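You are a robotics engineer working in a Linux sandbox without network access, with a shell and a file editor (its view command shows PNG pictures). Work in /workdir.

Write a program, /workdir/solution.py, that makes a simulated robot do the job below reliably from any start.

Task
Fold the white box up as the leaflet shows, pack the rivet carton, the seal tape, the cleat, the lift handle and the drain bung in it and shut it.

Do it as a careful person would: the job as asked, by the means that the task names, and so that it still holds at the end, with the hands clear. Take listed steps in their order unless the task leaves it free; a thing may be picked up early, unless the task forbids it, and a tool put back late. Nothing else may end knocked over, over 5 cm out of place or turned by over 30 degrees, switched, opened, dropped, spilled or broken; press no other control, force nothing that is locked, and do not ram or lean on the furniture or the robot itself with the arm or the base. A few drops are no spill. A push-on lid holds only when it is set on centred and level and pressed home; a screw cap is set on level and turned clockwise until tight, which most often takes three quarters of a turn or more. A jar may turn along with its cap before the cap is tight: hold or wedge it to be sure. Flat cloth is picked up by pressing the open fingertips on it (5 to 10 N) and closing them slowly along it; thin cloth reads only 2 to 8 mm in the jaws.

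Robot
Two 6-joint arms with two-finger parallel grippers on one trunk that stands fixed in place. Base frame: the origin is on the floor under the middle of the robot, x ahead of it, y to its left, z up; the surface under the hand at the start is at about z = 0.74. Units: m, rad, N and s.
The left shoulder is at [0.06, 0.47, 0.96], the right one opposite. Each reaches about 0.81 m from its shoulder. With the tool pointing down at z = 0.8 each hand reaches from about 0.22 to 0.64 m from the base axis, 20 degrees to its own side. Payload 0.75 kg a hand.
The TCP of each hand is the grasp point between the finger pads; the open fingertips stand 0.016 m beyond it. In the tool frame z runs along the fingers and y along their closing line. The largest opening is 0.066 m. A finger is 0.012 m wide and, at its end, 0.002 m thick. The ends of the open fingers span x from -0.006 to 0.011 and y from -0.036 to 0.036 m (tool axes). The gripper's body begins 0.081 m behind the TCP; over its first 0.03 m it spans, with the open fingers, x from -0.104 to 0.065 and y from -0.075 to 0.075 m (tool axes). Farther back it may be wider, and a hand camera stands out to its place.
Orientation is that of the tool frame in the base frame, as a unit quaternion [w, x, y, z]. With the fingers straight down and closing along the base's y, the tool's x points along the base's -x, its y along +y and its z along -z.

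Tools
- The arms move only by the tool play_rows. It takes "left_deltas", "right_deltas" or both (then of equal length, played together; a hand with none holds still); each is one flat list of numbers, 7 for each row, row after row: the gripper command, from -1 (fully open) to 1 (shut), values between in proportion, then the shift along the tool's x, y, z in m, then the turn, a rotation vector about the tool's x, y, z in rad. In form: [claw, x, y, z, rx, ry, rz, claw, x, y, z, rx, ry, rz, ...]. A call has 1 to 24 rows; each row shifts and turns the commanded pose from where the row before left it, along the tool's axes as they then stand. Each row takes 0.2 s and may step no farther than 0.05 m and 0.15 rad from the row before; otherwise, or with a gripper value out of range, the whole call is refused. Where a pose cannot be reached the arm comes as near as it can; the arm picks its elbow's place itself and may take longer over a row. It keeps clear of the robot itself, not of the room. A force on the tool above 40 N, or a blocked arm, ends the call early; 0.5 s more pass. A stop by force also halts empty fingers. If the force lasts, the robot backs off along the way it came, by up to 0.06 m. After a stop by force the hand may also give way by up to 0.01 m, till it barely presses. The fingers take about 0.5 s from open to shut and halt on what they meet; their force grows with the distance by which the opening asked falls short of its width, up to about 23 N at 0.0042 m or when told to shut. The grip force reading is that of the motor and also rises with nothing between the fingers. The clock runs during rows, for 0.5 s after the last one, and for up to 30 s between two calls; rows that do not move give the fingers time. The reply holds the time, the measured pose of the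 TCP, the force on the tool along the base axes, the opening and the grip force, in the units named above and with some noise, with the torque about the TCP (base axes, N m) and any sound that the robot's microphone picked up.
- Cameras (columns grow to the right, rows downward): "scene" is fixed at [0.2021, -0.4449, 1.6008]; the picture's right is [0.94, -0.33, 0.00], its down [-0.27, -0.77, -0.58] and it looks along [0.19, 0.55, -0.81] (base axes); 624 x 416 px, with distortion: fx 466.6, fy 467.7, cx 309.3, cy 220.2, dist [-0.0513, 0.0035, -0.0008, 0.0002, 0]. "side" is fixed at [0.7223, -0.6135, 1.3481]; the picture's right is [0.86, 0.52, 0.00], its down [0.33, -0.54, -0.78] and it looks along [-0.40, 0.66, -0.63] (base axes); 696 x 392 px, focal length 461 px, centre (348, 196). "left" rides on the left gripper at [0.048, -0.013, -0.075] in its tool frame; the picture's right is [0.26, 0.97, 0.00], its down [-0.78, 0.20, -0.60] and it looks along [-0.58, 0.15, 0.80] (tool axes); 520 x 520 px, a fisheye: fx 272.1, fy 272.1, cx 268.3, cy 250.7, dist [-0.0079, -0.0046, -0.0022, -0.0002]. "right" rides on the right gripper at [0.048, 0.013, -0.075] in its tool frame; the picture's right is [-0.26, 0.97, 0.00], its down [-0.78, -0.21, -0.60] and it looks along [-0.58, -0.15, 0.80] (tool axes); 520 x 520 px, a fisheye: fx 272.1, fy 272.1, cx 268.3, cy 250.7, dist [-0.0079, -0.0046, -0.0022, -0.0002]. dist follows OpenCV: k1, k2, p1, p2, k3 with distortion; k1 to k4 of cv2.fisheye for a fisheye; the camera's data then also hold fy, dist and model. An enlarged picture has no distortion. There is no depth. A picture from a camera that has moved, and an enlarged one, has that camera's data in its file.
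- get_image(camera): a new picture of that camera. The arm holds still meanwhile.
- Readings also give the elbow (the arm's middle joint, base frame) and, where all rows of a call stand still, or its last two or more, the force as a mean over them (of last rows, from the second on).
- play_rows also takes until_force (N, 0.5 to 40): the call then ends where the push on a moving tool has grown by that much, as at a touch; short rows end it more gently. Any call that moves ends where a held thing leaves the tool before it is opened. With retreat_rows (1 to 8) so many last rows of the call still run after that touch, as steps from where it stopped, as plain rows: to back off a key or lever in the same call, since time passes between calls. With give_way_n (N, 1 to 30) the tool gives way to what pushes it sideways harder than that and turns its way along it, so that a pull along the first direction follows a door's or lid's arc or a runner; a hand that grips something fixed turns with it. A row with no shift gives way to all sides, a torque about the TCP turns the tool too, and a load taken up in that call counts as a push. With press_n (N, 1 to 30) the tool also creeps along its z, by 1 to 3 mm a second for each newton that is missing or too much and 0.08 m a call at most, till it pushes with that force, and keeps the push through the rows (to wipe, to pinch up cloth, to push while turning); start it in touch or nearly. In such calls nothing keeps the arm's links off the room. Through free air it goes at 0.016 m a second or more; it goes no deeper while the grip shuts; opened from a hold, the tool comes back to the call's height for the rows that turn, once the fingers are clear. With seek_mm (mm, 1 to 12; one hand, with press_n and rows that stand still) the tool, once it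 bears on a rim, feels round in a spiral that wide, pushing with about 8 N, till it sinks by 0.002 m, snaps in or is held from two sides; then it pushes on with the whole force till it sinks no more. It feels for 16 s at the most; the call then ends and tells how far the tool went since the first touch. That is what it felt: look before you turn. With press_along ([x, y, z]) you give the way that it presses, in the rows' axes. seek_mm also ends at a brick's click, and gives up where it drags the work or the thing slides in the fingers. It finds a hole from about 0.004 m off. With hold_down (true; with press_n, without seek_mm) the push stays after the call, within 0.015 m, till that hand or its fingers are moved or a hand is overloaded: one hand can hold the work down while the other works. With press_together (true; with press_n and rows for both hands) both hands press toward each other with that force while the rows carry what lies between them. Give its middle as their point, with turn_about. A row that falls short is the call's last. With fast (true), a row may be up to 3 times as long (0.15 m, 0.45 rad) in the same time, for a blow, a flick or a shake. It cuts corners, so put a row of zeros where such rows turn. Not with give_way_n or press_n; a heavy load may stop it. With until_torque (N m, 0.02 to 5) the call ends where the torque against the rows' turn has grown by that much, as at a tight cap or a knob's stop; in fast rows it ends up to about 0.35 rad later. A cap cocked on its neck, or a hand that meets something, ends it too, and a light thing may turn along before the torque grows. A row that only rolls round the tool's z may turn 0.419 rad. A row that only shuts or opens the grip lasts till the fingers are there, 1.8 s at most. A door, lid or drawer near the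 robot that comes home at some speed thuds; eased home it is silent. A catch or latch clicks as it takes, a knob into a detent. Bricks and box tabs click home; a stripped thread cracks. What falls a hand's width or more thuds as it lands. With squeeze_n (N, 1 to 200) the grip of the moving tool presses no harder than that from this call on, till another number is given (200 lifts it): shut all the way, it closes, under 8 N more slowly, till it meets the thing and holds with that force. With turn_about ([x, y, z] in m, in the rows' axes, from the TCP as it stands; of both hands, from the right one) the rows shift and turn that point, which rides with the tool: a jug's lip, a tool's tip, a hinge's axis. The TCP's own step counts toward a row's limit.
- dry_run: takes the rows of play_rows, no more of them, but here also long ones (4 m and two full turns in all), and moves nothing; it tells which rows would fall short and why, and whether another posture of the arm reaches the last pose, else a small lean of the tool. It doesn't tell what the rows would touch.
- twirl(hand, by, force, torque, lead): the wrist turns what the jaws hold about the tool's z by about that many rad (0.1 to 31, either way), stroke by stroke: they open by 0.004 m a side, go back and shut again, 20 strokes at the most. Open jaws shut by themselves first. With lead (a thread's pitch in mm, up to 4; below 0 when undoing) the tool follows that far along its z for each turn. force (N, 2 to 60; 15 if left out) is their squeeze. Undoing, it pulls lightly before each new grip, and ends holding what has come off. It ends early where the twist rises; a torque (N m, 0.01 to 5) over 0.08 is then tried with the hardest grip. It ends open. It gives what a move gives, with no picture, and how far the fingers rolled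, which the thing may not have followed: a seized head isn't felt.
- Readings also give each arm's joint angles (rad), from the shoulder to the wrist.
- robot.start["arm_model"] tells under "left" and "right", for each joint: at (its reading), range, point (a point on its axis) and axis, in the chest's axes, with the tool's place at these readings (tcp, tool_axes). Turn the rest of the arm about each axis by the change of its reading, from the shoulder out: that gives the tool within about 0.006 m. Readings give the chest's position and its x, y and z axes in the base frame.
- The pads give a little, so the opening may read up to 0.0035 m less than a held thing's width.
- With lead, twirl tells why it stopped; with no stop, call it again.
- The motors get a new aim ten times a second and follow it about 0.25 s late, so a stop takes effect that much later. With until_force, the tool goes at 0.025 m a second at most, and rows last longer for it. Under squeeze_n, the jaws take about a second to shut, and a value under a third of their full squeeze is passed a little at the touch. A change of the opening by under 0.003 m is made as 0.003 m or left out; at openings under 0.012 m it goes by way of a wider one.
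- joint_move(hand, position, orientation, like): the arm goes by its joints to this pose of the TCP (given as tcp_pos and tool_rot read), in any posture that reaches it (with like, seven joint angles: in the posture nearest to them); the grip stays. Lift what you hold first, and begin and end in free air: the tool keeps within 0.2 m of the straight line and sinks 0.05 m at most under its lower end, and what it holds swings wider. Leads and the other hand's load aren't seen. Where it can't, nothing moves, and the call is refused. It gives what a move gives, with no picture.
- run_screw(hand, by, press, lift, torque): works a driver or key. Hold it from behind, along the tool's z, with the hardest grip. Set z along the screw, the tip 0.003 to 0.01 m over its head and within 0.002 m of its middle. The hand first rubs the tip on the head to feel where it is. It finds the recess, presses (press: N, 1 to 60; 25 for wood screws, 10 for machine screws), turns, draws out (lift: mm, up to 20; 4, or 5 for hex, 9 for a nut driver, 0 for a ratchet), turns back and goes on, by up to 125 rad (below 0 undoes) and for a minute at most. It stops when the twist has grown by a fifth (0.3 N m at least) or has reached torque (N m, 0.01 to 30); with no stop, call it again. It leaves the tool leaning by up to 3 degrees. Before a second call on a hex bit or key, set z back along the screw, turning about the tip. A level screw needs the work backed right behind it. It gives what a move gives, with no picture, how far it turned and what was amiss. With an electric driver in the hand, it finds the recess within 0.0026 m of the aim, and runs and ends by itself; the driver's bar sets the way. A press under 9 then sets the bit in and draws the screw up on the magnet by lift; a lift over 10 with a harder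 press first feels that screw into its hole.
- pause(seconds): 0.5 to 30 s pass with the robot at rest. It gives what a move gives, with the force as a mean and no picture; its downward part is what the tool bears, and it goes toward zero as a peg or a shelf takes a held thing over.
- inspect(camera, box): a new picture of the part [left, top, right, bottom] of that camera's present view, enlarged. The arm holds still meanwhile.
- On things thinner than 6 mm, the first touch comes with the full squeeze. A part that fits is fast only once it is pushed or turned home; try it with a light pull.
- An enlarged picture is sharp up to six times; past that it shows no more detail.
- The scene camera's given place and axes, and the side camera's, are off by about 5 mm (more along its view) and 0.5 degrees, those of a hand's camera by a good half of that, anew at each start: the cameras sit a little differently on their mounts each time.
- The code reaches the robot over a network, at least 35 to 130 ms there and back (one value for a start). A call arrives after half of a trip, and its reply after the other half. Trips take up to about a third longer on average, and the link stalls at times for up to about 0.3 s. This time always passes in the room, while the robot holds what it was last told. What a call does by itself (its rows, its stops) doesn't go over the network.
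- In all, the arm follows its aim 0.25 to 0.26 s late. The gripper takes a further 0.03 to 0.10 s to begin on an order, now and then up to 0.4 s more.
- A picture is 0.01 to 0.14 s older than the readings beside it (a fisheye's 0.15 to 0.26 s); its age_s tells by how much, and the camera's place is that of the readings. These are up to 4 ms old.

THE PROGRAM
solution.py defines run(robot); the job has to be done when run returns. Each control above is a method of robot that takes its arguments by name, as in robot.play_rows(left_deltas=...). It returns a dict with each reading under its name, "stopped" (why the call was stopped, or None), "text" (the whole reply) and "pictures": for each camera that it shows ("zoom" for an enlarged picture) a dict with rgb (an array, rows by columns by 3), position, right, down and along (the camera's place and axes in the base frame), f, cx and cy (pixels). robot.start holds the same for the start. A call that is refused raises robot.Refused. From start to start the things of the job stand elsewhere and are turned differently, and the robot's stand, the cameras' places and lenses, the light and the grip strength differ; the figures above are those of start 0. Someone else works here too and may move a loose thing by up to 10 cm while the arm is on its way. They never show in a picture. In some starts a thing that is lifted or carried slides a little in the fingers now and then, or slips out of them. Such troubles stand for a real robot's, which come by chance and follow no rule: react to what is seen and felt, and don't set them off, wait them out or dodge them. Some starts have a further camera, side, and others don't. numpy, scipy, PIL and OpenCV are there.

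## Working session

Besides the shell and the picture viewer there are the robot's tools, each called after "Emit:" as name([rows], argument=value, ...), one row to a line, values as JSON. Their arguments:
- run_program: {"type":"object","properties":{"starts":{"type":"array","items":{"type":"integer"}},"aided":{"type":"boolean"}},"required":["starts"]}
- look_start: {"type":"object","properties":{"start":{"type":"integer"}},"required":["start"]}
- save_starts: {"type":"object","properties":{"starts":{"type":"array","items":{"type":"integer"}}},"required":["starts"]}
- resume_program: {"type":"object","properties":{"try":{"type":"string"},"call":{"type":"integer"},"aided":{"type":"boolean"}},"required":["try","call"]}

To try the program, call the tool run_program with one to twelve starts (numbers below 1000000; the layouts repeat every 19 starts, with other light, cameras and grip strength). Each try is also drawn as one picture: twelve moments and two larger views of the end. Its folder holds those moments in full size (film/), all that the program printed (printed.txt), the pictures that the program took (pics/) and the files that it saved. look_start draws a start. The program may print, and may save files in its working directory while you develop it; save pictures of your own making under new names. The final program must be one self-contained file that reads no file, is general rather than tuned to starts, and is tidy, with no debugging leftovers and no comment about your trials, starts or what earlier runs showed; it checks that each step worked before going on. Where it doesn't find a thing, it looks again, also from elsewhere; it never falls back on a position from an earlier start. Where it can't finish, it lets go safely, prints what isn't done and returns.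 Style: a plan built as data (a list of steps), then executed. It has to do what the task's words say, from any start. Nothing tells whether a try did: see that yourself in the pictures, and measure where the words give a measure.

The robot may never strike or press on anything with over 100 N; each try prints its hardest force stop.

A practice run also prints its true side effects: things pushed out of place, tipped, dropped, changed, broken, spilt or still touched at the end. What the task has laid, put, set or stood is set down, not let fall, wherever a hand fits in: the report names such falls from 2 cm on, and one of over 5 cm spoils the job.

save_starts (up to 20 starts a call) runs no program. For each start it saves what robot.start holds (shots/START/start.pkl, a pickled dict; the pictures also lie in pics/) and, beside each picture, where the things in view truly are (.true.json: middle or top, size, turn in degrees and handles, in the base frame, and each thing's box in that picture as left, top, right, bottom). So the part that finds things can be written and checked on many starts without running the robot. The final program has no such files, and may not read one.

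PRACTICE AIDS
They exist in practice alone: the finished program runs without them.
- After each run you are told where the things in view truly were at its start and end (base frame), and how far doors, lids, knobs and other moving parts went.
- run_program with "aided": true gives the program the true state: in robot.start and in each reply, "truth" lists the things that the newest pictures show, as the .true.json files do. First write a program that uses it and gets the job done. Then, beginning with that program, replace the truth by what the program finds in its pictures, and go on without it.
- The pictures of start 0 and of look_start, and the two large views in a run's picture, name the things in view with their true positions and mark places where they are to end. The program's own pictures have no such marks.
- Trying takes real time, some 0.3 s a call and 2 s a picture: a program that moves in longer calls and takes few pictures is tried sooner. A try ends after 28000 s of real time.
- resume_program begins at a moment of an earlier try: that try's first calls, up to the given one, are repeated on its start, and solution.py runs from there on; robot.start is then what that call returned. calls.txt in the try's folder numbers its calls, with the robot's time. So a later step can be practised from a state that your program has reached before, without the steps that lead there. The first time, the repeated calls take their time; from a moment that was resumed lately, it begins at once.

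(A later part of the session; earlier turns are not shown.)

Emit:
resume_program(try="060_start1", call=73, aided=true)

```text
start 1: the program ran to its end; ended at 205 s after 40 calls; force stops 0; side effects: kit box front is still touched; picture: runs/061_start1/film.png
truly, at the start (base frame, m): white box middle [0.31, 0.175, 0.741], turned -1.0 degrees; rivet carton middle [0.394, -0.08, 0.75], turned -134.0 degrees; white box inside top [0.31, 0.177, 0.743], turned -1.0 degrees; seal tape middle [0.524, -0.23, 0.749], turned -107.0 degrees; cleat middle [0.368, -0.257, 0.749], turned 150.0 degrees; lift handle middle [0.513, -0.061, 0.75], turned 115.0 degrees; drain bung middle [0.295, -0.109, 0.75], turned 32.0 degrees; voltmeter middle [0.455, -0.345, 0.754], turned -86.0 degrees; lamp rocker middle [0.37, -0.33, 0.759], turned -87.0 degrees; cube relay middle [0.53, -0.355, 0.758], turned -85.0 degrees; lamp rocker middle [0.37, -0.386, 0.759], turned -94.0 degrees; power outlet barrel middle [0.455, -0.42, 0.76], turned -90.0 degrees; cube relay middle [0.53, -0.421, 0.758], turned -93.0 degrees; lamp rocker middle [0.37, -0.442, 0.759], turned -88.0 degrees; white box front wall middle [0.308, 0.074, 0.741], turned to -0.0 degrees (shut 90.0, open 0.0); white box wall top middle [0.307, 0.046, 0.741], turned to -0.0 degrees (shut 90.0, open 0.0)
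truly, at the end (base frame, m): white box middle [0.396, 0.13, 0.742], turned 9.0 degrees; rivet carton middle [0.396, -0.083, 0.75], turned -139.0 degrees; white box inside top [0.395, 0.132, 0.743], turned 9.0 degrees; seal tape middle [0.524, -0.23, 0.749], turned -107.0 degrees; cleat middle [0.368, -0.257, 0.749], turned 150.0 degrees; lift handle middle [0.531, -0.062, 0.75], turned 92.0 degrees; drain bung middle [0.295, -0.109, 0.75], turned 32.0 degrees; white box front wall middle [0.412, 0.03, 0.741], turned to -0.0 degrees (shut 90.0, open 0.0); white box wall top middle [0.416, 0.003, 0.741], turned to 0.2 degrees (shut 90.0, open 0.0); white box inner wall middle [0.421, -0.024, 0.742], turned to -0.0 degrees (shut 90.0, open 0.0); white box left front ear middle [0.288, 0.009, 0.742], turned to 0.1 degrees (shut 90.0, open 0.0); white box right front ear middle [0.517, 0.047, 0.766], turned to -5.9 degrees (shut 90.0, open 0.0); white box left side middle [0.271, 0.11, 0.742], turned to 0.0 degrees (shut 90.0, open 0.0); white box right side middle [0.498, 0.147, 0.766], turned to 85.0 degrees (shut 90.0, open 0.0); white box back wall middle [0.379, 0.23, 0.742], turned to -0.0 degrees (shut 90.0, open 0.0); white box left back ear middle [0.255, 0.21, 0.742], turned to 0.3 degrees (shut 90.0, open 0.0)
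truly, parts that move: white box front wall turns from 90 (shut) to 0 (open) degrees: -0 at the start, -0 to 0.1 on the way, -0 at the end; white box wall top turns from 90 (shut) to 0 (open) degrees: -0 at the start, -0 to 0.2 on the way, 0.2 at the end; white box lid flap turns from 90 (shut) to 0 (open) degrees: 0 at the start, 0 to 0 on the way, 0 at the end; white box lid turns from 90 (shut) to 0 (open) degrees: 0 at the start, 0 to 0 on the way, -0 at the end; white box left lid wing turns from 90 (shut) to 0 (open) degrees: 0 at the start, 0 to 0.2 on the way, 0.2 at the end; white box back wall turns from 90 (shut) to 0 (open) degrees: -0 at the start, -0.1 to 0.1 on the way, -0 at the end; white box right back ear turns from 90 (shut) to 0 (open) degrees: 0 at the start, -20.3 to 0 on the way, -6.2 at the end; white box right side turns from 90 (shut) to 0 (open) degrees: 0 at the start, 0 to 145.3 on the way, 85 at the end
```

```bash
cd /workdir && cat $(ls -d runs/* | tail -1)/out.txt | cut -c1-200
```

```text
    place -50 > -11 [395. 133.   9.] ['2 left deck@0', '-10 the other arm@1']
    seen 83 1113/1263 off[-4  2]-0 far=85 fbe=-6 ffe=-6
    place -10 > -8 [395. 128.   9.] ['2 left deck@0', '-10 the other arm@1']
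  ?? call 84 (-3, 'left deck', 9) fold_side>go
  ?? call 85 (-3, 'left deck', 0) fold_side
  ?? call 86 (-1, 'left joints', 0) fold_side>hold>press>go
== snap 90 placed t=172.6
  ?? call 91 (-10, 'the other arm', 1) fold_side
  ?? call 95 (-10, 'the other arm', 0) fold_side
95 H | l [-117.7 -103.2    6.2] e[1.9 2.8 1.5] F[-8.4  9.5  8.2] g60.8 | r [ -11.1 -102.     7.7] e[-1.1 -2.   1.3] F[-7.1 -7.  21.4] g50.4
    pic 96 off[-3  3]-0
  ?? call 97 (-10, 'the other arm', 0) fold_side
97 (0, 0) | l [-114.5 -106.2    8.1] e[ 5.1 -0.2  3.4] F[-8.1 10.3  1.8] g60.6 | r [  -8.2 -102.7    7.7] e[ 1.8 -2.7  1.3] F[-3.1 -4.4 20.4] g50.2
    pic 98 off[-1  3]1
  ?? call 99 (-6, 'the other arm', 0) fold_side
99 (2, 12) | l [-114.2 -106.4   11.3] e[ 5.2 -1.1 -1.9] F[-3.9 -6.3 -6.8] g60.6 | r [  -7.8 -102.7    7.7] e[ 2.2 -2.7  1.3] F[-3.2 -3.7 21. ] g50.2
    pic 100 off[-1  3]1 nfe=6
  ?? call 101 (-10, 'the other arm', 0) fold_side
101 (5, 25) | l [-102.7 -104.4   28.6] e[15.6 -1.5  5.8] F[-3.3 -4.7 -3.1] g59.0 | r [  -6.8 -102.9    7.7] e[ 3.2 -2.9  1.4] F[-0.8 -1.7 19.3] g49.9
    pic 102 off[1 2]-0 nfe=0
  ?? call 103 (-8, 'the other arm', 0) fold_side
103 (20, 30) | l [ -99.6 -100.6   36. ] e[12.   1.  -0.6] F[-4.6  0.3 -4.5] g59.3 | r [  -6.6 -102.8    7.8] e[ 3.4 -2.8  1.4] F[-2.3 -2.  20.1] g49.9
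    pic 104 off[1 2]-0
  ?? call 105 (-9, 'the other arm', 0) fold_side
105 (35, 30) | l [-86.4 -97.1  42.4] e[15.9  4.5 -3.5] F[-3.1  0.4 -3.9] g59.8 | r [  -6.3 -102.8    7.7] e[ 3.7 -2.8  1.4] F[-1.9 -1.6 18.6] g49.9
    pic 106 off[2 2]-0
  ?? call 107 (-10, 'the other arm', 0) fold_side
107 (50, 30) | l [-87.  -95.3  43.9] e[ 4.1  6.3 -8.5] F[-5.6  3.6 -3.9] g59.8 | r [  -6.3 -102.8    7.7] e[ 3.7 -2.8  1.4] F[-0.8 -2.  19.4] g50.2
    pic 108 off[2 2]-0
  ?? call 109 (-13, 'the other arm', 0) fold_side
  ?? call 110 (-11, 'the other arm', 0) fold_side>lift
    seen 113 1183/1339 near~-1 nfe~0 off[-4  2]-0 near=0 nfe=0
  File "solution.py", line 1598, in fold_side
    self.start_side(s)
  File "solution.py", line 2092, in start
    require(self.box[name] > 12, "the side did not come off the table")
  File "solution.py", line 909, in require
    raise Trouble(otherwise)
<run_path>.Trouble: the side did not come off the table

== snap 113 end t=204.3
```

```bash
cd /workdir && cat dev/o.sh; cat dev/mont.py; python3 - <<'E'
from PIL import Image
ims=[Image.open(f'/workdir/runs/061_start1/p{n:03d}_left.jpg') for n in (96,98,100)]
W=Image.new('RGB',(520*3,520))
for i,m in enumerate(ims): W.paste(m,(520*i,0))
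W.save('/workdir/pics/a.png')
E
```

```text
#!/bin/bash
# o.sh [cols h] [pic numbers...] : print the last run's output and make a montage
d=${D:-$(ls -d runs/* | tail -1)}; echo $d; [ -z "$Q" ] && cut -c1-${W:-190} $d/out.txt | sed -E 's/ [a-z ]+=-?0\b//g'
if [ $# -ge 2 ]; then c=$1; h=$2; shift 2; if [ $# -gt 0 ]; then f=$(for n in "$@"; do ls $d/p$(printf %03d $n)_*; done); else f=$(ls $d/p[0-9]*.jpg); fi; python3 dev/mont.py $c $h $f; fi
import sys,cv2,numpy as np,os
def mont(ims,cols,h=400,out='pics/a.png',names=None):
    o=[]
    for k,i in enumerate(ims):
        n=None
        if isinstance(i,str): n=os.path.basename(i)[:-4]; i=cv2.imread(i)
        if names: n=names[k]
        i=cv2.resize(i,(int(round(i.shape[1]*h/i.shape[0])),h),interpolation=cv2.INTER_AREA if h<i.shape[0] else cv2.INTER_CUBIC)
        if n: cv2.putText(i,n,(4,16),0,0.5,(0,0,0),3); cv2.putText(i,n,(4,16),0,0.5,(0,255,255),1)
        o.append(i)
    rows=[np.hstack(o[k:k+cols]) for k in range(0,len(o),cols)]
    W=max(r.shape[1] for r in rows)
    cv2.imwrite(out,np.vstack([np.pad(r,((0,0),(0,W-r.shape[1]),(0,0))) for r in rows]))
if __name__=='__main__': mont(sys.argv[3:],int(sys.argv[1]),int(sys.argv[2]))
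```

View /workdir/pics/a.png

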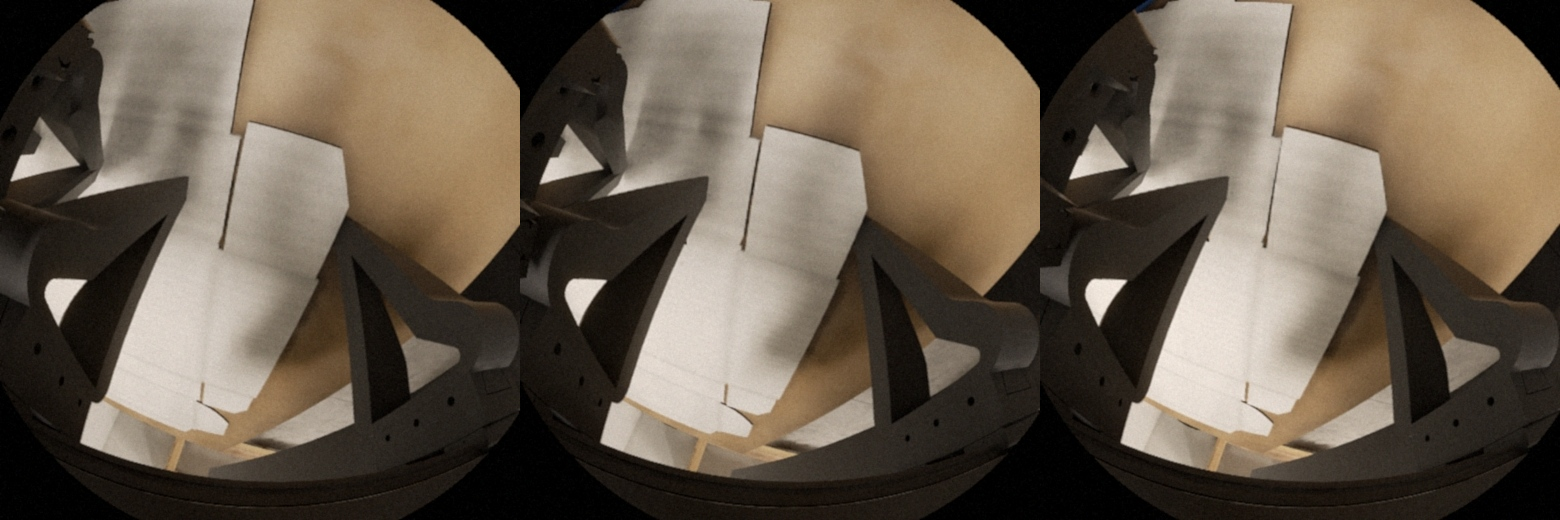

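```bash
cd /workdir && python3 - <<'E'
exec(open('dev/ed.py').read())
put('moves','''
def edge_lift(box, s, side=0, ear=0, squeeze=0, lift=0, out=0):
    """The outer fingertip bears on the edge of a side's front ear and drags it upwards; side and ear are their angles."""
    v, rise = polar(35, ear)
    u, up = polar(47.7 + out, side) + polar(rise - 1.5, side + 90)
    outward, upward = polar(lift, side + 90) - polar(squeeze, side)
    return at(box, (s * (101.5 + u), -73 - v, 1.5 + up), lean(9, 90 + 90 * s), -90, 60, (s * outward, 0, upward), 90 - 90 * s)


def side_pin(box, s):
    """The right hand holds the front wall down, away from the side that is folded."""
    return pin(box, 10 - 40 * s, -106, 38, 80, 20)
''')
ed('job','''side_push(box, s, 150)], "right": front_pins(box)[0]}''','''side_push(box, s, 150)], "right": side_pin(box, s)}''',
'''edge_lift(box, s, 50, 30)], "right": front_pins(box)[0]}''','''edge_lift(box, s, 50, 30)], "right": side_pin(box, s)}''',
'self.hold(front_pins(box)[0])','self.hold(side_pin(box, s))','self.hold(front_pins(self.box)[0])','self.hold(side_pin(self.box, s))')
E
python3 dev/mk.py all; cat > /tmp/q.py <<'E'
exec(open('/workdir/dev/q0.py').read())
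j=world(1)
for s,b in ((-1,j.box.put(.43,.17,0)),(1,j.box.put(.33,.19,0))):
  for u,v,tilt,head,gap,cam in ((50,-106,38,80,50,180),(70,-106,38,80,50,180),(70,-106,38,90,30,180),(80,-106,32,80,0,90),(70,-165,38,80,50,180),(70,-140,38,80,50,180),(-30,-106,38,80,50,180),(-50,-106,38,80,50,180),(-70,-106,38,80,50,180),(-50,-165,38,85,50,180)):
    if u*s<0: print(s,u,v,gap,[worst(j,left=edge_lift(b,s,*a),right=pin(b,u,v,tilt,head,20,gap,cam)) for a in ((0,0),(20,30),(50,30))])
E
python3 /tmp/q.py
```

```text
-1 50 -106 50 [['R joints 2', 'L joints 11'], ['R joints 2', 'R things 13'], ['R joints 2', 'the other arm 7']]
-1 70 -106 50 [['R joints -2', 'R things 6'], ['R joints -2', 'R things 6'], ['R joints -2', 'R things 6']]
-1 70 -106 30 [['R joints -9', 'R things 6'], ['R joints -9', 'R things 6'], ['R joints -9', 'R things 6']]
-1 80 -106 0 [['R joints -14', 'L joints 11'], ['R joints -14', 'R things 12'], ['R joints -14', 'R things 12']]
-1 70 -165 50 [['R things 1', 'R joints 8'], ['R things 1', 'R joints 8'], ['R things 1', 'R joints 8']]
-1 70 -140 50 [['R joints 5', 'R things 9'], ['R joints 5', 'R things 9'], ['R joints 5', 'R things 9']]
1 -30 -106 50 [['R joints 3', 'L joints 6'], ['R joints 3', 'L joints 11'], ['R joints 3', 'L joints 17']]
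1 -50 -106 50 [['R deck -1', 'R joints 1'], ['R deck -1', 'R joints 1'], ['R deck -1', 'R joints 1']]
1 -70 -106 50 [['R deck -19', 'R joints -1'], ['R deck -19', 'R joints -1'], ['R deck -19', 'R joints -1']]
1 -50 -165 50 [['R joints 4', 'L joints 6'], ['R joints 4', 'R deck 6'], ['R joints 4', 'R deck 6']]
```

```bash
cd /workdir && sed -i 's/return pin(box, 10 - 40 \* s, -106, 38, 80, 20)/return pin(box, 10 - 35 * s, -118, 38, 78, 20)/' dev/moves.py && sed -i 's/self.hold(front_pins(box)\[0\])/self.hold(side_pin(box,s))/' dev/x1.py && python3 dev/mk.py x1 060_start1 73
```

```text
(no output)
```

Emit:
resume_program(try="060_start1", call=73, aided=true)

```text
start 1: the program ran to its end; ended at 199 s after 50 calls; force stops 0; side effects: kit box front is still touched; kit box roll is still touched; picture: runs/062_start1/film.png
truly, at the start (base frame, m): white box middle [0.31, 0.175, 0.741], turned -1.0 degrees; rivet carton middle [0.394, -0.08, 0.75], turned -134.0 degrees; white box inside top [0.31, 0.177, 0.743], turned -1.0 degrees; seal tape middle [0.524, -0.23, 0.749], turned -107.0 degrees; cleat middle [0.368, -0.257, 0.749], turned 150.0 degrees; lift handle middle [0.513, -0.061, 0.75], turned 115.0 degrees; drain bung middle [0.295, -0.109, 0.75], turned 32.0 degrees; voltmeter middle [0.455, -0.345, 0.754], turned -86.0 degrees; lamp rocker middle [0.37, -0.33, 0.759], turned -87.0 degrees; cube relay middle [0.53, -0.355, 0.758], turned -85.0 degrees; lamp rocker middle [0.37, -0.386, 0.759], turned -94.0 degrees; power outlet barrel middle [0.455, -0.42, 0.76], turned -90.0 degrees; cube relay middle [0.53, -0.421, 0.758], turned -93.0 degrees; lamp rocker middle [0.37, -0.442, 0.759], turned -88.0 degrees; white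 box front wall middle [0.308, 0.074, 0.741], turned to -0.0 degrees (shut 90.0, open 0.0); white box wall top middle [0.307, 0.046, 0.741], turned to -0.0 degrees (shut 90.0, open 0.0)
truly, at the end (base frame, m): white box middle [0.449, 0.18, 0.742], turned -8.0 degrees; rivet carton middle [0.394, -0.08, 0.75], turned -134.0 degrees; white box inside top [0.449, 0.182, 0.743], turned -8.0 degrees; seal tape middle [0.524, -0.23, 0.749], turned -107.0 degrees; cleat middle [0.368, -0.257, 0.749], turned 150.0 degrees; lift handle middle [0.513, -0.061, 0.75], turned 115.0 degrees; drain bung middle [0.295, -0.109, 0.75], turned 32.0 degrees; white box wall top middle [0.43, 0.052, 0.742], turned to 1.1 degrees (shut 90.0, open 0.0); white box inner wall middle [0.426, 0.025, 0.742], turned to 0.0 degrees (shut 90.0, open 0.0); white box front wall middle [0.434, 0.08, 0.741], turned to 0.2 degrees (shut 90.0, open 0.0); white box right front ear middle [0.539, 0.063, 0.766], turned to -5.9 degrees (shut 90.0, open 0.0); white box left side middle [0.335, 0.197, 0.762], turned to 56.3 degrees (shut 90.0, open 0.0); white box left front ear middle [0.33, 0.096, 0.768], turned to 22.9 degrees (shut 90.0, open 0.0); white box right side middle [0.551, 0.165, 0.766], turned to 85.0 degrees (shut 90.0, open 0.0); white box left back ear middle [0.349, 0.296, 0.763], turned to 0.1 degrees (shut 90.0, open 0.0); white box back wall middle [0.463, 0.28, 0.742], turned to -0.3 degrees (shut 90.0, open 0.0)
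truly, parts that move: white box front wall turns from 90 (shut) to 0 (open) degrees: -0 at the start, -5.1 to 0.2 on the way, 0.2 at the end; white box wall top turns from 90 (shut) to 0 (open) degrees: -0 at the start, -0 to 4 on the way, 1.1 at the end; white box inner wall turns from 90 (shut) to 0 (open) degrees: -0 at the start, -0 to -0 on the way, 0 at the end; white box right side turns from 90 (shut) to 0 (open) degrees: 85.1 at the start, 85 to 89.4 on the way, 85 at the end; white box left front ear turns from 90 (shut) to 0 (open) degrees: 1.1 at the start, 0.9 to 51.6 on the way, 22.9 at the end; white box right front ear turns from 90 (shut) to 0 (open) degrees: -5.9 at the start, -5.9 to -5.9 on the way, -5.9 at the end; white box right back ear turns from 90 (shut) to 0 (open) degrees: -6.2 at the start, -6.2 to -6.2 on the way, -6.2 at the end; white box left side turns from 90 (shut) to 0 (open) degrees: 0 at the start, 0 to 104.7 on the way, 56.3 at the end
```

```bash
cd /workdir && cat $(ls -d runs/* | tail -1)/out.txt | cut -c1-200
```

```text
    place -50 > 3 [435. 187.  -6.] ['5 right joints@0', '5 left deck@0']
    seen 84 1204/1310 off[-4  1]-0 far=85 fbe=-6 ffe=-6
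== snap 90 placed t=166.8
92 H | l [-117.  -111.7    5.9] e[ 2.6 -3.7  1.2] F[-13.3   8.8  12.6] g61.6 | r [  43.7 -120.5    7.5] e[-1.3 -2.5  1.1] F[-2.7 -5.4 23.7] g49.9
    pic 93 off[-4  1]-0
94 (0, 0) | l [-115.1 -113.8    6.4] e[ 4.5 -5.8  1.7] F[-10.2   7.1   0.6] g61.1 | r [  46.2 -120.9    7.7] e[ 1.2 -2.9  1.3] F[-1.4 -3.5 22.2] g49.9
    pic 95 off[-2  1]1
96 (2, 12) | l [-113.  -115.    15.9] e[ 6.3 -7.7  2.3] F[-8.2  2.  -4.5] g61.1 | r [  47.4 -121.2    7.7] e[ 2.4 -3.2  1.3] F[-1.  -3.7 22.5] g49.9
    pic 97 off[-2  0]1 near=6 nfe=9
98 (5, 25) | l [-110. -115.   28.] e[  8.3 -10.3   4.4] F[-3.5 -3.3 -4.8] g60.8 | r [  48.5 -121.7    7.7] e[ 3.5 -3.7  1.3] F[-0.2 -2.3 22.2] g49.9
    pic 99 off[-2  0]1 near=12 nfe=23
100 (20, 30) | l [-104.2 -111.7   40.1] e[ 7.  -8.4  2.5] F[-7.1  0.7 -4. ] g60.8 | r [  48.5 -121.7    7.7] e[ 3.5 -3.7  1.3] F[-0.1 -3.1 21. ] g49.9
    pic 101 off[-2  0]1 near=20 nfe=36
102 (35, 30) | l [ -95.6 -110.9   47.6] e[ 6.2 -7.5  0.9] F[-5.7  0.5 -2.3] g60.6 | r [  48.5 -121.6    7.7] e[ 3.5 -3.6  1.3] F[-1.7 -2.6 22.2] g49.9
    pic 103 off[-2  0]1 near=27 nfe=51
104 (50, 30) | l [ -85.7 -110.    52.2] e[ 4.5 -6.7 -0.8] F[-8.8  3.2  4.1] g60.6 | r [  48.5 -121.6    7.7] e[ 3.5 -3.6  1.3] F[-1.3 -1.7 22. ] g49.9
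    pic 105 off[-2  0]1 near=36
    seen 110 1185/1381 near~15 nfe~24 off[-5  1]-0 near=15 nfe=24
117 over | l [-57.7 -20.5   8.5] e[-21.5 -10.5  -0.1] F[-17.7   5.5  13. ] g62.1
    pic 118 off[10 -2]-3 near=95
    seen 123 949/1234 near~55 nfe~3 nbe~0 off[-4  1]0 nbe=0 near=56 nfe=23(3)
  File "solution.py", line 2099, in experiment
    j.fold_side(s)
  File "solution.py", line 1605, in fold_side
    require(self.box[name] > 80, "the side does not stay up")
  File "solution.py", line 909, in require
    raise Trouble(otherwise)
<run_path>.Trouble: the side does not stay up

== snap 123 end t=198.3
```

```bash
cd /workdir && sed -n '10,40p' runs/056_start9/out.txt | cut -c1-150; sed -n '14,60p' runs/058_start9/out.txt | cut -c1-100; grep -h "pinch" -A3 runs/05[345]_start*/out.txt | grep -E "seen" | cut -c1-90 | head -20
```

```text
106 pinch | l [ 123.6 -131.     0.9] e[ 1.6 -0.5  0.9] F[ 3.5 -1.8  0.6] g34.7
    pic 107 off[-3 -4]5
108 6 | l [ 123.  -132.     2.5] e[-0.2 -0.   0.2] F[ 3.7 -3.1  4.4] g34.5
    pic 109 off[-4 -6]5 far=5
110 12 | l [ 122.9 -132.1    4.2] e[-0.1 -0.1 -0.4] F[ 2.8 -1.3  4.9] g34.3
    pic 111 off[-5 -7]6 far=10
  !! call 112 ['stopped in row 1 (left hand): the held thing left the tool; the commanded pose is now the measured one'] stopped in row 1 (left hand):
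112 18 | l [ 123.1 -132.2    6.1] e[ 0.5 -0.2 -0.7] F[ 2.4 -1.6  0.1] g31.3
    pic 113 off[-8 -3]8 far=-0
114 24 | l [ 120.9 -130.8    7.5] e[-1.   1.2 -1.4] F[ 3.9 -4.1 -0.1] g30.9
    pic 115 off[-8 -2]8
116 30 | l [ 120.  -130.2    9.4] e[-1.1  1.8 -1.7] F[ 5.  -3.4 -0.2] g30.9
    pic 117 off[-9 -2]8
== snap 117 end t=164.5
2 right joints@0
171 H15 | l [119.3 -62.    6.8] e[-2.1 -2.   2.1] F[15.7 -5.5  0.9] g61.7 | r [-11.5 -73.4   6.9] e[
    pic 172 off[5 3]1
173 20 | l [113.3 -57.3  19.2] e[-5.6  2.7 -2.6] F[15.7 -4.  -4.5] g61.9 | r [-16.  -70.9   6.8] e[-
    pic 174 off[-1  5]2 far=14
175 48 | l [ 78.6 -60.5  29. ] e[-27.5  -0.5 -13. ] F[ 5.7 -5.1 -2.5] g60.0 | r [-17.4 -69.9   6.7] 
    pic 176 off[-3  6]2 far=2
  ?? call 177 (-1, 'the other arm', 0) 
    seen 181 919/975 far~1 off[6 1]1 far=2
    place 0 > 6 [305. 239.  11.] ['6 right joints@0']
    seen 195 906/972 off[5 1]0
    seen 208 886/960 off[5 1]0
    seen 218 902/961 off[6 1]-0
    seen 227 906/960 off[6 1]-0
== snap 227 placed t=311.5
5 right joints@0
234 H19 | l [115.4 -56.4   7.7] e[-6.   3.6  3. ] F[17.8 -4.6 -0.4] g61.9 | r [-46.4 -73.1   6.9] e[
    pic 235 off[1 3]1
236 20 | l [110.  -52.3  21.2] e[-8.9  7.7 -0.5] F[16.6 -3.8 -3.2] g61.7 | r [-49.9 -71.3   6.8] e[-
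    pic 237 off[-4  6]2 far=18
238 48 | l [101.  -51.3  36.7] e[-5.1  8.7 -5.3] F[15.  -3.7  0.3] g61.5 | r [-50.7 -71.    6.7] e[-
    pic 239 off[-6  6]3 far=38
  ?? call 241 (-2, 'right deck', 0) lift
    seen 244 924/985 far~18 off[6 1]0 far=18
== snap 244 end t=337.0
    seen 55 950/1078 far~21 off[-4  0]-1 far=21
    seen 101 1044/1119 near~21 off[-5 -1]-0 near=21
    seen 305 592/1163 back~40 fw~74 off[-5  0]-1 back=40 fw=74
    seen 309 336/629 off[-5 -4]-1
    seen 335 619/1166 back~38 fw~72 off[-5  1]-0 back=38 fw=72
    seen 339 340/633 off[-3 -3]0
    seen 158 1086/1187 far~16 off[ 0 -1]0 far=16
    seen 203 995/1205 near~21 off[-1 -1]0 near=21
    seen 93 899/939 far~20 off[-6 -3]0 far=21
    seen 137 927/981 near~21 off[-6 -5]0 near=21
    seen 98 749/818 far~4 off[ 2 -1]0 far=4
    seen 131 950/1055 far~4 ffe~0 fbe~0 off[ 2 -1]-1 far=5 fbe=0 ffe=-0
    seen 136 651/699 off[ 2 -1]-0
    seen 148 684/746 far~5 off[ 2 -1]-0 far=6
    seen 93 715/827 far~21 off[ 1 -3]-1 far=21
    seen 136 934/997 near~21 off[ 1 -4]0 near=21
    seen 338 650/1137 back~39 fw~71 off[ 0 -3]-1 fw=71
    seen 342 416/648 off[ 0 -5]-1 back=39
    seen 106 856/904 far~-0 off[6 1]0 far=0
    seen 135 755/796 far~-0 off[6 0]0 far=0
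```

```bash
cd /workdir && for s in 2 7 5 14 1 3; do echo == $s; grep -E "edge" -A3 runs/060_start$s/out.txt | grep -E "pic|seen" | cut -c1-80 | sed -E 's/ (fbe|ffe)=-?[0-9]+//g' | paste - - ; done
```

```text
== 2
    pic 79 off[-16   3]2	    seen 84 974/1043 far~-0 off[ 1 -3]0 far=0
    pic 107 off[-11   1]3	    seen 112 925/983 far~-0 off[ 1 -3]-0 far=0
    pic 133 off[-14   3]2 far=6	    seen 138 838/897 far~6 off[ 1 -3]-0 far=6
== 7
    pic 49 off[-7  3]3 far=38	    seen 54 976/1100 far~16 off[ 0 -2]-1 far=16
    pic 96 off[ 3 -4]-0	    seen 101 1077/1251 near~-1 off[ 0 -3]-0 near=0
    pic 127 off[ 2 -4]0	    seen 132 1071/1252 near~-1 off[ 0 -3]-0 near=0
    pic 159 off[ 2 -4]1 near=6	    seen 164 1066/1248 near~5 off[ 1 -2]-1 near=6
== 5
    pic 72 off[-16   5]3	    seen 77 926/974 far~1 off[ 2 -1]0 far=1
    pic 97 off[-14   6]3 far=50	    seen 102 772/857 far~22 off[ 2 -1]0 far=23
    pic 144 off[ 5 -4]1	    seen 149 852/913 near~-0 off[ 1 -1]-0 near=0
    pic 177 off[ 2 -3]1	    seen 182 855/915 near~-0 off[ 0 -1]0 near=0
    pic 208 off[ 3 -3]0	    seen 213 859/922 near~-0 off[ 0 -2]0 near=0
== 14
    pic 61 off[-24  -2]2	    seen 66 1030/1089 far~0 off[-6 -4]-0 far=0
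    pic 87 off[-24   0]2 far=41	    seen 92 987/1039 far~17 off[-6 -3]-0 far=18
    pic 185 off[ 3 -5]1	    seen 190 1080/1144 near~1 off[-5 -5]-0 near=0
== 1
    pic 50 off[-19   7]3 far=39	    seen 55 1000/1152 far~16 off[-4  1]-0 far=16
    pic 96 off[-1  0]1	    seen 101 1177/1328 near~0 off[-5  2]0 near=0
    pic 127 off[ 0 -1]1	    seen 132 1169/1307 near~0 off[-4  2]-0 near=0
== 3
    pic 50 off[-4  2]3 far=42	    seen 55 970/1060 far~18 off[ 1 -2]0 far=18
    pic 97 off[ 4 -2]1	    seen 102 1063/1160 near~-0 off[ 1 -2]0 near=0
    pic 130 off[ 4 -4]0	    seen 135 1058/1156 near~-0 off[ 1 -1]-0 near=0
    pic 164 off[ 3 -1]1	    seen 169 1052/1152 near~-0 off[ 1 -1]-0 near=0
```

```bash
cd /workdir && cat > /tmp/q.py <<'E'
exec(open('/workdir/dev/q0.py').read())
def ear_pinch(box, s, cam, u=105.2, v=-132, gap=36, force=5):
    return at(box, (s * (u + gap / 2), v, 0), -UP, cam, gap, -force * UP)
def roll(box,s,cam,a): return swung(box, SIDES[s], swung(box,ear_name(s,-1),ear_pinch(box, s,cam),10), a)
j=world(1)
for s,b in ((-1,j.box.put(.40,.17,0)),(1,j.box.put(.33,.19,0))):
 for cam in (90,-90):
  for u,v,tilt,head,gap,c in ((45,-118,38,78,50,180),(70,-140,38,80,50,180),(70,-165,32,80,0,90),(-25,-118,38,78,50,180),(-50,-140,38,80,50,180),(-50,-165,38,85,50,180),(-80,-140,32,75,0,270)):
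    if u*s<0: print(s,cam,u,v,gap,[worst(j,left=roll(b,s,cam,a),right=pin(b,u,v,tilt,head,20,gap,c)) for a in (0,28,42)])
E
python3 /tmp/q.py; python3 - <<'E'
import pickle,glob,re
for d in sorted(glob.glob('/workdir/runs/0[345]*')):
    try: t=open(d+'/out.txt').read(); L={e['n']:e for e in pickle.load(open(d+'/log.pkl','rb'))}
    except Exception: continue
    o=[]
    for m in re.finditer(r'(\d+) pinch.*?g([\d.]+)\n(?:.*\n){0,4}?\s+seen \d+ \S+ (far|near)~(-?\d+)',t):
        e=L.get(int(m.group(1)))
        if e: o.append((e.get('left_gripper_force') or e.get('reply',{}).get('left_gripper_force'),m.group(2),m.group(3),m.group(4)))
    if o: print(d[-12:],o)
E
```

```text
-1 90 45 -118 50 [['the other arm 1', 'R things 7'], ['the other arm -17', 'R things 7'], ['the other arm -45', 'R things 7']]
-1 90 70 -140 50 [['R things 3', 'R joints 10'], ['R things 3', 'the other arm 5'], ['the other arm -24', 'R things 3']]
-1 90 70 -165 0 [['R things -2', 'R joints 11'], ['R things -2', 'R joints 11'], ['the other arm -13', 'R things -2']]
-1 -90 45 -118 50 [['the other arm 2', 'R things 7'], ['the other arm -10', 'R things 7'], ['the other arm -39', 'R things 7']]
-1 -90 70 -140 50 [['R things 3', 'R joints 10'], ['R things 3', 'the other arm 9'], ['the other arm -11', 'R things 3']]
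-1 -90 70 -165 0 [['R things -2', 'R joints 11'], ['R things -2', 'R joints 11'], ['R things -2', 'the other arm 4']]
1 90 -25 -118 50 [['R joints 1', 'L joints 13'], ['the other arm -20', 'R joints 1'], ['the other arm -48', 'R joints 1']]
1 90 -50 -140 50 [['R deck -1', 'R joints -1'], ['R deck -1', 'R joints -1'], ['the other arm -22', 'R deck -1']]
1 90 -50 -165 50 [['R joints 4', 'R deck 6'], ['the other arm 4', 'R joints 4'], ['the other arm -11', 'R joints 4']]
1 90 -80 -140 0 [['R deck -18', 'R joints -1'], ['R deck -18', 'R joints -1'], ['R deck -18', 'R joints -1']]
1 -90 -25 -118 50 [['R joints 1', 'L joints 14'], ['the other arm -16', 'R joints 1'], ['the other arm -43', 'R joints 1']]
1 -90 -50 -140 50 [['R deck -1', 'R joints -1'], ['R deck -1', 'R joints -1'], ['the other arm -16', 'R deck -1']]
1 -90 -50 -165 50 [['R joints 4', 'R deck 6'], ['L joints 2', 'R joints 4'], ['R joints 4', 'R deck 6']]
1 -90 -80 -140 0 [['R deck -18', 'R joints -1'], ['R deck -18', 'R joints -1'], ['R deck -18', 'R joints -1']]
s/052_start0 [(None, '35.1', 'far', '16'), (None, '34.2', 'near', '21')]
/052_start13 [(None, '34.3', 'far', '19'), (None, '34.0', 'near', '20')]
/052_start14 [(None, '34.8', 'far', '21'), (None, '34.8', 'near', '21')]
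s/052_start3 [(None, '34.3', 'far', '17'), (None, '35.1', 'near', '21')]
s/055_start1 [(None, '35.1', 'far', '21'), (None, '35.1', 'near', '21')]
/055_start11 [(None, '33.6', 'far', '16'), (None, '34.3', 'near', '21')]
/055_start14 [(None, '34.8', 'far', '20'), (None, '34.8', 'near', '21')]
s/055_start5 [(None, '34.8', 'far', '4'), (None, '33.0', 'far', '4'), (None, '35.0', 'far', '5')]
s/055_start7 [(None, '35.4', 'far', '21'), (None, '35.2', 'near', '21')]
s/055_start9 [(None, '34.3', 'far', '-0'), (None, '34.3', 'far', '-0'), (None, '34.3', 'far', '0')]
```

```bash
cd /workdir && python3 - <<'E'
exec(open('dev/ed.py').read())
put('moves','''
def edge_lift(box):
    pass


def ear_pinch(box, s, u=105.2, v=-132, gap=36, force=5):
    """The jaws across the end of a flat front ear, the inner finger at u, in the slit beside it."""
    return at(box, (s * (u + gap / 2), v, 0 if force else 1), -UP, -90, gap, -force * UP)


def ear_roll(box, s, angles, shove=0):
    """The pinched ear turns its side up. It is bent up a little, so that a shove towards the crease helps."""
    bent = swung(box, ear_name(s, -1), ear_pinch(box, s), 0.9 * shove)
    bent = bent.but(gap=0.028, push=rz(box.yaw) @ [-s, -0.15, 0] * shove)
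    return [swung(box, SIDES[s], bent, a) for a in angles]


def swung(box, name, goal, degrees):
    """The goal carried round a panel's crease."""
    _, points, axes = box.frames()
    pivot, turn = points[INDEX[name]], rotm(axes[INDEX[name]] * np.radians(degrees))
    return goal.but(p=pivot + turn @ (goal.p - pivot), r=turn @ goal.r, push=turn @ goal.push)


def front_pins(box):
    """Ways for the right hand to hold the blank down by its flat front."""
    return [pin(box, -10, -100, 38, 80, 16), pin(box, -50, -165, 38, 85, 18), pin(box, 70, -165, 32, 80, 18, 0, 90)]
''')
cut('moves','side_pin','edge_lift')
ed('job','self.hold(side_pin(self.box, s))','self.hold(front_pins(self.box)[0])')
put('job','''
    def fold_side(self, s):
        name = SIDES[s]

        def paths(box):
            yield {"left": [side_push(box, s, 19, 10), side_push(box, s, 150)], "right": front_pins(box)[0]}
            if box[name] < 12:
                yield {"left": [ear_pinch(box, s, 106, -144, 50, 0)] + ear_roll(box, s, (25, 44), 12), "right": front_pins(box)[s]}

        if self.box[name] < 82:
            self.make_room(paths)
            if self.box[name] < 12:
                self.start_side(s)
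            self.raise_side(s)
        require(self.box[name] > 80, "the side does not stay up")

    def start_side(self, s):
        """Pinch the side's front ear by its edges and roll it up, so that the side stays off the table."""
        rig, name = self.rig, SIDES[s]
        self.go("left", ear_pinch(self.box, s, 106, -144, 50, 0), 0.014)
        self.hold(front_pins(self.box)[s])
        self.watch("left")
        box = self.box.copy({name: 0})
        rig.move(speed=0.03, left=[ear_pinch(box, s, u, -143, 50, 0) for u in (106, 102)])
        rig.settle("left", 0.001, (1, 0, 1))
        rig.move(speed=0.03, left=[ear_pinch(box, s, 102, -129.5, 50, force) for force in (0, 0, 0, 5)])
        rig.move(rest=2, left=ear_pinch(box, s, 104, -130.5).but(gap=0.028))
        show("pinch")
        require(rig.gap("left") > 0.0315, "the ear was not pinched")
        box.t[:2, 3] += (rig.tip("left")[:3, 3] - ear_pinch(box, s).p)[:2]
        rig.move(speed=0.06, left=ear_roll(box, s, (3, 14, 24, 34, 44), 12), rest=5)
        show("roll"), peek()
        rig.move(speed=0.06, left=ear_roll(box, s, [34], 9) + ear_roll(box, s, [20]))
        self.box[name] = 19
        self.let_go("left", 0.046, 0.05)
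        self.watch("left", shift=0.025, loose={name: (0, 40)})
        require(self.box[name] > 12, "the side did not come off the table")
''')
E
cat > dev/x1.py <<'E'
def experiment(j):
    j.fold_side(1); snap('far'); j.fold_side(-1)
E
python3 dev/mk.py all; bash dev/dryall.sh | sed -E 's/ (5|5:).*//' ; python3 dev/mk.py x1 055_start5 39
```

```text
0 1:-50>-48@323,141,-16['-12 R deck@0', '-38 R deck@0'] [-26 L joints fold_side>start_side>go] [-33 R deck fold_side>start_side>hold>press>go]   TROUBLE 3 fold the far side up - no room (R deck) ['fold_side', 'start_side', 'hold', 'press', 'go'] cpu 1
1 1:-50>-48@310,175,-1['2 R joints@0', '-18 R deck@0'] [-17 R deck fold_side>start_side>hold>press>go]   TROUBLE 3 fold the far side up - no room (R deck) ['fold_side', 'start_side', 'hold', 'press', 'go'] cpu 1
2 1:-50>-48@385,121,-11['-2 R joints@0', '-80 L joints@0'] [-82 L joints fold_side>start_side>go] [-79 L joints fold_side>start_side] [-76 L joints fold_side>start_side] [-76 L joints fold_side>start_side] [-76 L joints fold_side>start_side] [-76 L joints fold_side>start_side] [-68 L joints fold_side>start_side] [-65 L joints fold_side>start_side] [jump L fold_side>start_side] [jump L fold_side>start_side] 2 2
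3 1:-50>-48@336,142,24['11 L joints@1', '-20 L joints@0'] [-22 L joints fold_side>start_side>go] [-19 L joints fold_side>start_side] [-10 L joints fold_side>start_side] [jump L fold_side>start_side] [jump L fold_side>start_side] 2 2
4 1:-98>-25@435,279,-25['-24 R joints@0', '-9 L joints@2'] 1:-50>-48@455,253,-13['-8 R joints@0', '-36 L joints@0'] [-37 L joints fold_side>start_side>go] [-35 L joints fold_side>start_side] [-32 L joints fold_side>start_side] [-32 L joints fold_side>start_side] [-32 L joints fold_side>start_side] [-32 L joints fold_side>start_side] [-26 L joints fold_side>start_side] [-22 L joints fold_side>start_side] [jump L fold_side>start_side] [jump L fold_side>start_side] [-6 R joints fold_side>raise_side>hold>press>go] [-8 R joints fold_side>raise_side>hold>press] 2 2
5 1:-50>-48@388,142,-21['-5 R joints@0', '-59 L joints@0'] [-60 L joints fold_side>start_side>go] [-10 R deck fold_side>start_side>hold>press>go] [jump R fold_side>start_side>hold>press>go] [-15 R deck fold_side>start_side>hold>press]   TROUBLE 4 fold the far side up - no room (R deck) ['fold_side', 'start_side', 'hold', 'press'] cpu 1
6 1:-50>-48@401,99,8['1 L joints@0', '-108 L joints@0'] [-110 L joints fold_side>start_side>go] [-107 L joints fold_side>start_side] [-105 L joints fold_side>start_side] [-105 L joints fold_side>start_side] [-105 L joints fold_side>start_side] [-105 L joints fold_side>start_side] [-94 L joints fold_side>start_side] [-92 L joints fold_side>start_side] [-8 L joints fold_side>start_side] [jump L fold_side>start_side] [-9 L joints fold_side>start_side] [jump L fold_side>start_side] 2 2
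7 1:-50>-48@354,163,20['9 R things@0', '-23 L joints@0'] [-25 L joints fold_side>start_side>go] [-23 L joints fold_side>start_side] [-21 L joints fold_side>start_side] [-21 L joints fold_side>start_side] [-21 L joints fold_side>start_side] [-21 L joints fold_side>start_side] [-4 L joints fold_side>start_side] [-3 L joints fold_side>start_side] [-3 L joints fold_side>start_side] [jump L fold_side>start_side] [jump L fold_side>start_side] 2 2
8 1:-142>-50@385,93,-4['-3 L joints@0', '-103 L joints@0'] 1:-119>-50@385,93,-4['-3 L joints@0', '-103 L joints@0'] 1:-110>-50@385,93,-4['-3 L joints@0', '-103 L joints@0'] [-111 L joints fold_side>start_side>go] [-109 L joints fold_side>start_side] [-106 L joints fold_side>start_side] [-106 L joints fold_side>start_side] [-106 L joints fold_side>start_side] [-106 L joints fold_side>start_side] [-97 L joints fold_side>start_side] [-94 L joints fold_side>start_side] [-5 L joints fold_side>start_side] [jump L fold_side>start_side] [-4 L joints fold_side>start_side] [jump L fold_side>start_side] [-19 L joints fold_s
9 1:-50>-48@275,279,-27['-43 R deck@0', '-43 R deck@0'] [-42 R deck fold_side>start_side>hold>press>go]   TROUBLE 3 fold the far side up - no room (R deck) ['fold_side', 'start_side', 'hold', 'press', 'go'] cpu 1
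10 1:-50>-48@361,203,33['-26 R joints@0', '-5 L joints@1'] [-7 L joints fold_side>start_side] [jump L fold_side>start_side] [-5 L joints fold_side>start_side] [jump L fold_side>start_side] [-5 L joints fold_side>start_side>let_go] [-5 L joints fold_side>raise_side>go] [-25 R joints fold_side>raise_side>hold>press>go] [-25 R joints fold_side>raise_side>hold>press] [-25 R joints fold_side>raise_side>hold>press] [-26 R joints fold_side>raise_side>hold>press] 2:-50>-1@435,213,-5['4 R joints@0', '1 arm@2'] [-30 R joints fold_side>drag>park>go] 2
11 1:-116>-26@435,279,-25['-24 R joints@0', '-9 L joints@2'] 1:-50>-48@435,264,-1['-25 R joints@0', '-27 L joints@0'] [-39 L joints fold_side>start_side>go] [-26 L joints fold_side>start_side] [-23 L joints fold_side>start_side] [-23 L joints fold_side>start_side] [-23 L joints fold_side>start_side] [-23 L joints fold_side>start_side] [-8 L joints fold_side>start_side] [-5 L joints fold_side>start_side] [jump L fold_side>start_side] [jump L fold_side>start_side] [-37 R joints fold_side>raise_side>hold>press>go] [-24 R joints fold_side>raise_side>hold>press] [-24 R joints fold_side>raise_side>hold>press] [-25 R jo
12 1:-50>-48@414,213,1['5 R joints@0', '-41 L joints@0'] [-84 L joints fold_side>start_side>go] [-41 L joints fold_side>start_side] [-37 L joints fold_side>start_side] [-37 L joints fold_side>start_side] [-37 L joints fold_side>start_side] [-37 L joints fold_side>start_side] [-29 L joints fold_side>start_side] [-26 L joints fold_side>start_side] [jump L fold_side>start_side] [jump L fold_side>start_side] 2 [-14 arm fold_side>start_side>go]   TROUBLE 21 fold the near side up - no room (arm) ['fold_side', 'start_side', 'go'] cpu 1
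13 1:-50>-48@350,149,-11['-5 R joints@0', '-36 L joints@0'] [-79 L joints fold_side>start_side>go] [-15 R deck fold_side>start_side>hold>press>go]   TROUBLE 3 fold the far side up - no room (R deck) ['fold_side', 'start_side', 'hold', 'press', 'go'] cpu 1
14 1:-50>-48@423,274,-19['-9 R joints@0', '0 L joints@2'] [-5 L joints fold_side>start_side] [jump L fold_side>start_side] [-3 L joints fold_side>start_side] [jump L fold_side>start_side] [-9 R joints fold_side>raise_side>hold>press>go] [-9 R joints fold_side>raise_side>hold>press] 2 [-3 R joints fold_side>drag>park>go] 2 7 8 13 16 [-5 L deck ready_tray>drag>take] l> l l r r r cpu 10
15 1:-50>-48@329,251,28['-27 R joints@0', '-3 L joints@1'] [-5 L joints fold_side>start_side] [jump L fold_side>start_side] [-5 L joints fold_side>start_side] [jump L fold_side>start_side] [-5 L joints fold_side>start_side>let_go] [-27 R joints fold_side>raise_side>hold>press>go] [-26 R joints fold_side>raise_side>hold>press] [-26 R joints fold_side>raise_side>hold>press] [-27 R joints fold_side>raise_side>hold>press] 2:-85>-1@405,201,4['7 R joints@0', '1 R joints@0'] [-31 R joints fold_side>drag>park>go] 2
16 1:-91>-50@375,100,-15['-8 R joints@0', '-88 L joints@0'] [-97 L joints fold_side>start_side>go] [-4 R joints fold_side>start_side>hold>press>go] [-3 R deck fold_side>start_side>hold>press] [-91 L joints fold_side>start_side] [-88 L joints fold_side>start_side] [-88 L joints fold_side>start_side] [-88 L joints fold_side>start_side] [-88 L joints fold_side>start_side] [-79 L joints fold_side>start_side] [-76 L joints fold_side>start_side] [jump L fold_side>start_side] [jump L fold_side>start_side] [-9 L joints fold_side>raise_side>go] [-6 R joints fold_side>raise_side>hold>press>go] [-7 R joints fold_side>raise_
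17 1:-50>-48@331,182,34['-1 R joints@0', '1 L joints@1'] [-4 L joints fold_side>start_side] [jump L fold_side>start_side] [-10 L joints fold_side>start_side] [-10 L joints fold_side>start_side>let_go] [jump L fold_side>start_side>let_go] 2:-50>-1@435,199,-5['7 R joints@0', '1 arm@2'] 2
18 1:-50>-48@362,187,16['8 R joints@0', '-11 L joints@0'] [-16 L joints fold_side>start_side>go] [-9 L joints fold_side>start_side] [jump L fold_side>start_side] [-3 L joints fold_side>start_side] [jump L fold_side>start_side] 2 2
```

Emit:
resume_program(try="055_start5", call=39, aided=true)

```text
start 5: the program ran to its end; ended at 150 s after 47 calls; force stops 0; side effects: kit box inner is still touched; kit box right front ear is still touched; picture: runs/063_start5/film.png
truly, at the start (base frame, m): white box middle [0.388, 0.142, 0.741], turned -21.0 degrees; rivet carton middle [0.361, -0.146, 0.75], turned 108.0 degrees; white box inside top [0.389, 0.144, 0.743], turned -21.0 degrees; seal tape middle [0.649, -0.194, 0.749], turned -98.0 degrees; cleat middle [0.51, -0.297, 0.749], turned 33.0 degrees; lift handle middle [0.499, -0.057, 0.75], turned 178.0 degrees; drain bung middle [0.538, -0.183, 0.75], turned 31.0 degrees; white box front wall middle [0.352, 0.048, 0.741], turned to -0.0 degrees (shut 90.0, open 0.0); white box wall top middle [0.342, 0.022, 0.741], turned to -0.0 degrees (shut 90.0, open 0.0); white box inner wall middle [0.333, -0.004, 0.741], turned to -0.0 degrees (shut 90.0, open 0.0); white box left front ear middle [0.234, 0.091, 0.741], turned to -0.0 degrees (shut 90.0, open 0.0); white box left side middle [0.27, 0.187, 0.741], turned to 0.0 degrees (shut 90.0, open 0.0); white box right front ear middle [0.47, 0.002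, 0.741], turned to -0.0 degrees (shut 90.0, open 0.0); white box right side middle [0.506, 0.098, 0.741], turned to 0.0 degrees (shut 90.0, open 0.0); white box back wall middle [0.424, 0.237, 0.741], turned to -0.0 degrees (shut 90.0, open 0.0); white box left back ear middle [0.305, 0.281, 0.741], turned to 0.0 degrees (shut 90.0, open 0.0)
truly, at the end (base frame, m): white box middle [0.423, 0.284, 0.742], turned -23.0 degrees; rivet carton middle [0.361, -0.146, 0.75], turned 108.0 degrees; white box inside top [0.424, 0.285, 0.743], turned -23.0 degrees; seal tape middle [0.649, -0.194, 0.749], turned -98.0 degrees; cleat middle [0.51, -0.297, 0.749], turned 33.0 degrees; lift handle middle [0.499, -0.057, 0.75], turned 178.0 degrees; drain bung middle [0.538, -0.183, 0.75], turned 31.0 degrees; white box right front ear middle [0.499, 0.14, 0.742], turned to -0.1 degrees (shut 90.0, open 0.0); white box inner wall middle [0.362, 0.14, 0.741], turned to 0.1 degrees (shut 90.0, open 0.0); white box wall top middle [0.373, 0.165, 0.742], turned to -0.1 degrees (shut 90.0, open 0.0); white box front wall middle [0.384, 0.19, 0.742], turned to -0.1 degrees (shut 90.0, open 0.0); white box left front ear middle [0.267, 0.239, 0.742], turned to 0.0 degrees (shut 90.0, open 0.0); white box right side middle [0.54, 0.234, 0.742], turned to 0.6 degrees (shut 90.0, open 0.0); white box left side middle [0.307, 0.333, 0.742], turned to 0.0 degrees (shut 90.0, open 0.0); white box right back ear middle [0.579, 0.327, 0.742], turned to 0.0 degrees (shut 90.0, open 0.0); white box back wall middle [0.463, 0.377, 0.742], turned to 0.0 degrees (shut 90.0, open 0.0)
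truly, parts that move: white box front wall turns from 90 (shut) to 0 (open) degrees: -0 at the start, -0.1 to -0 on the way, -0.1 at the end; white box wall top turns from 90 (shut) to 0 (open) degrees: -0 at the start, -0.1 to -0 on the way, -0.1 at the end; white box inner wall turns from 90 (shut) to 0 (open) degrees: -0 at the start, -0 to 0.1 on the way, 0.1 at the end; white box left front ear turns from 90 (shut) to 0 (open) degrees: -0 at the start, -0 to -0 on the way, 0 at the end; white box left side turns from 90 (shut) to 0 (open) degrees: 0 at the start, 0 to 0 on the way, 0 at the end; white box right front ear turns from 90 (shut) to 0 (open) degrees: -0 at the start, -0.1 to -0 on the way, -0.1 at the end; white box right side turns from 90 (shut) to 0 (open) degrees: 0 at the start, 0 to 0.6 on the way, 0.6 at the end; white box back wall turns from 90 (shut) to 0 (open) degrees: -0 at the start, -0 to -0 on the way, 0 at the end
```

```bash
cd /workdir && cat $(ls -d runs/* | tail -1)/out.txt | cut -c1-200
```

```text
    place -50 > -24 [415. 286. -25.] ['-22 right joints@0', '-18 right deck@0']
    seen 52 974/1084 off[3 1]-0
    place -50 > -22 [415. 286. -25.] ['-22 right joints@0', '-18 right deck@0']
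    seen 64 1127/1234 off[2 0]-1
    place -50 > -22 [415. 286. -25.] ['-22 right joints@0', '-18 right deck@0']
    seen 73 1115/1225 off[2 0]0
    place -50 > -22 [415. 286. -25.] ['-22 right joints@0', '-18 right deck@0']
  ?? call 77 (-6, 'right deck', 20) fold_side>start_side>hold>press>go
  ?? call 78 (-6, 'right deck', 0) fold_side>start_side>hold>press
  ?? call 79 (-6, 'right deck', 0) fold_side>start_side>hold>press
  ?? call 80 (-7, 'right deck', 0) fold_side>start_side>hold>press
    seen 83 941/1005 off[ 2 -1]0
86 pinch | l [ 125.2 -130.3    0.8] e[3.2 0.2 0.8] F[11.8 -3.3  0.2] g35.9 | r [ -44.  -168.6    6.3] e[ 6.  -3.2 -0. ] F[ 1.5 -5.3 21.1] g50.0
  ?? call 87 (-5, 'left joints', 3) fold_side>start_side
  File "solution.py", line 1620, in start_side
    rig.move(speed=0.06, left=ear_roll(box, s, (3, 14, 24, 34, 44), 12), rest=5)
  File "solution.py", line 2064, in move_checked
    return _move(self, speed, rest, trims, squeeze, **paths)
  File "solution.py", line 983, in move
    raise Trouble(f"the {h} wrist cannot turn that far")
<run_path>.Trouble: the left wrist cannot turn that far

== snap 86 end t=150.1
```

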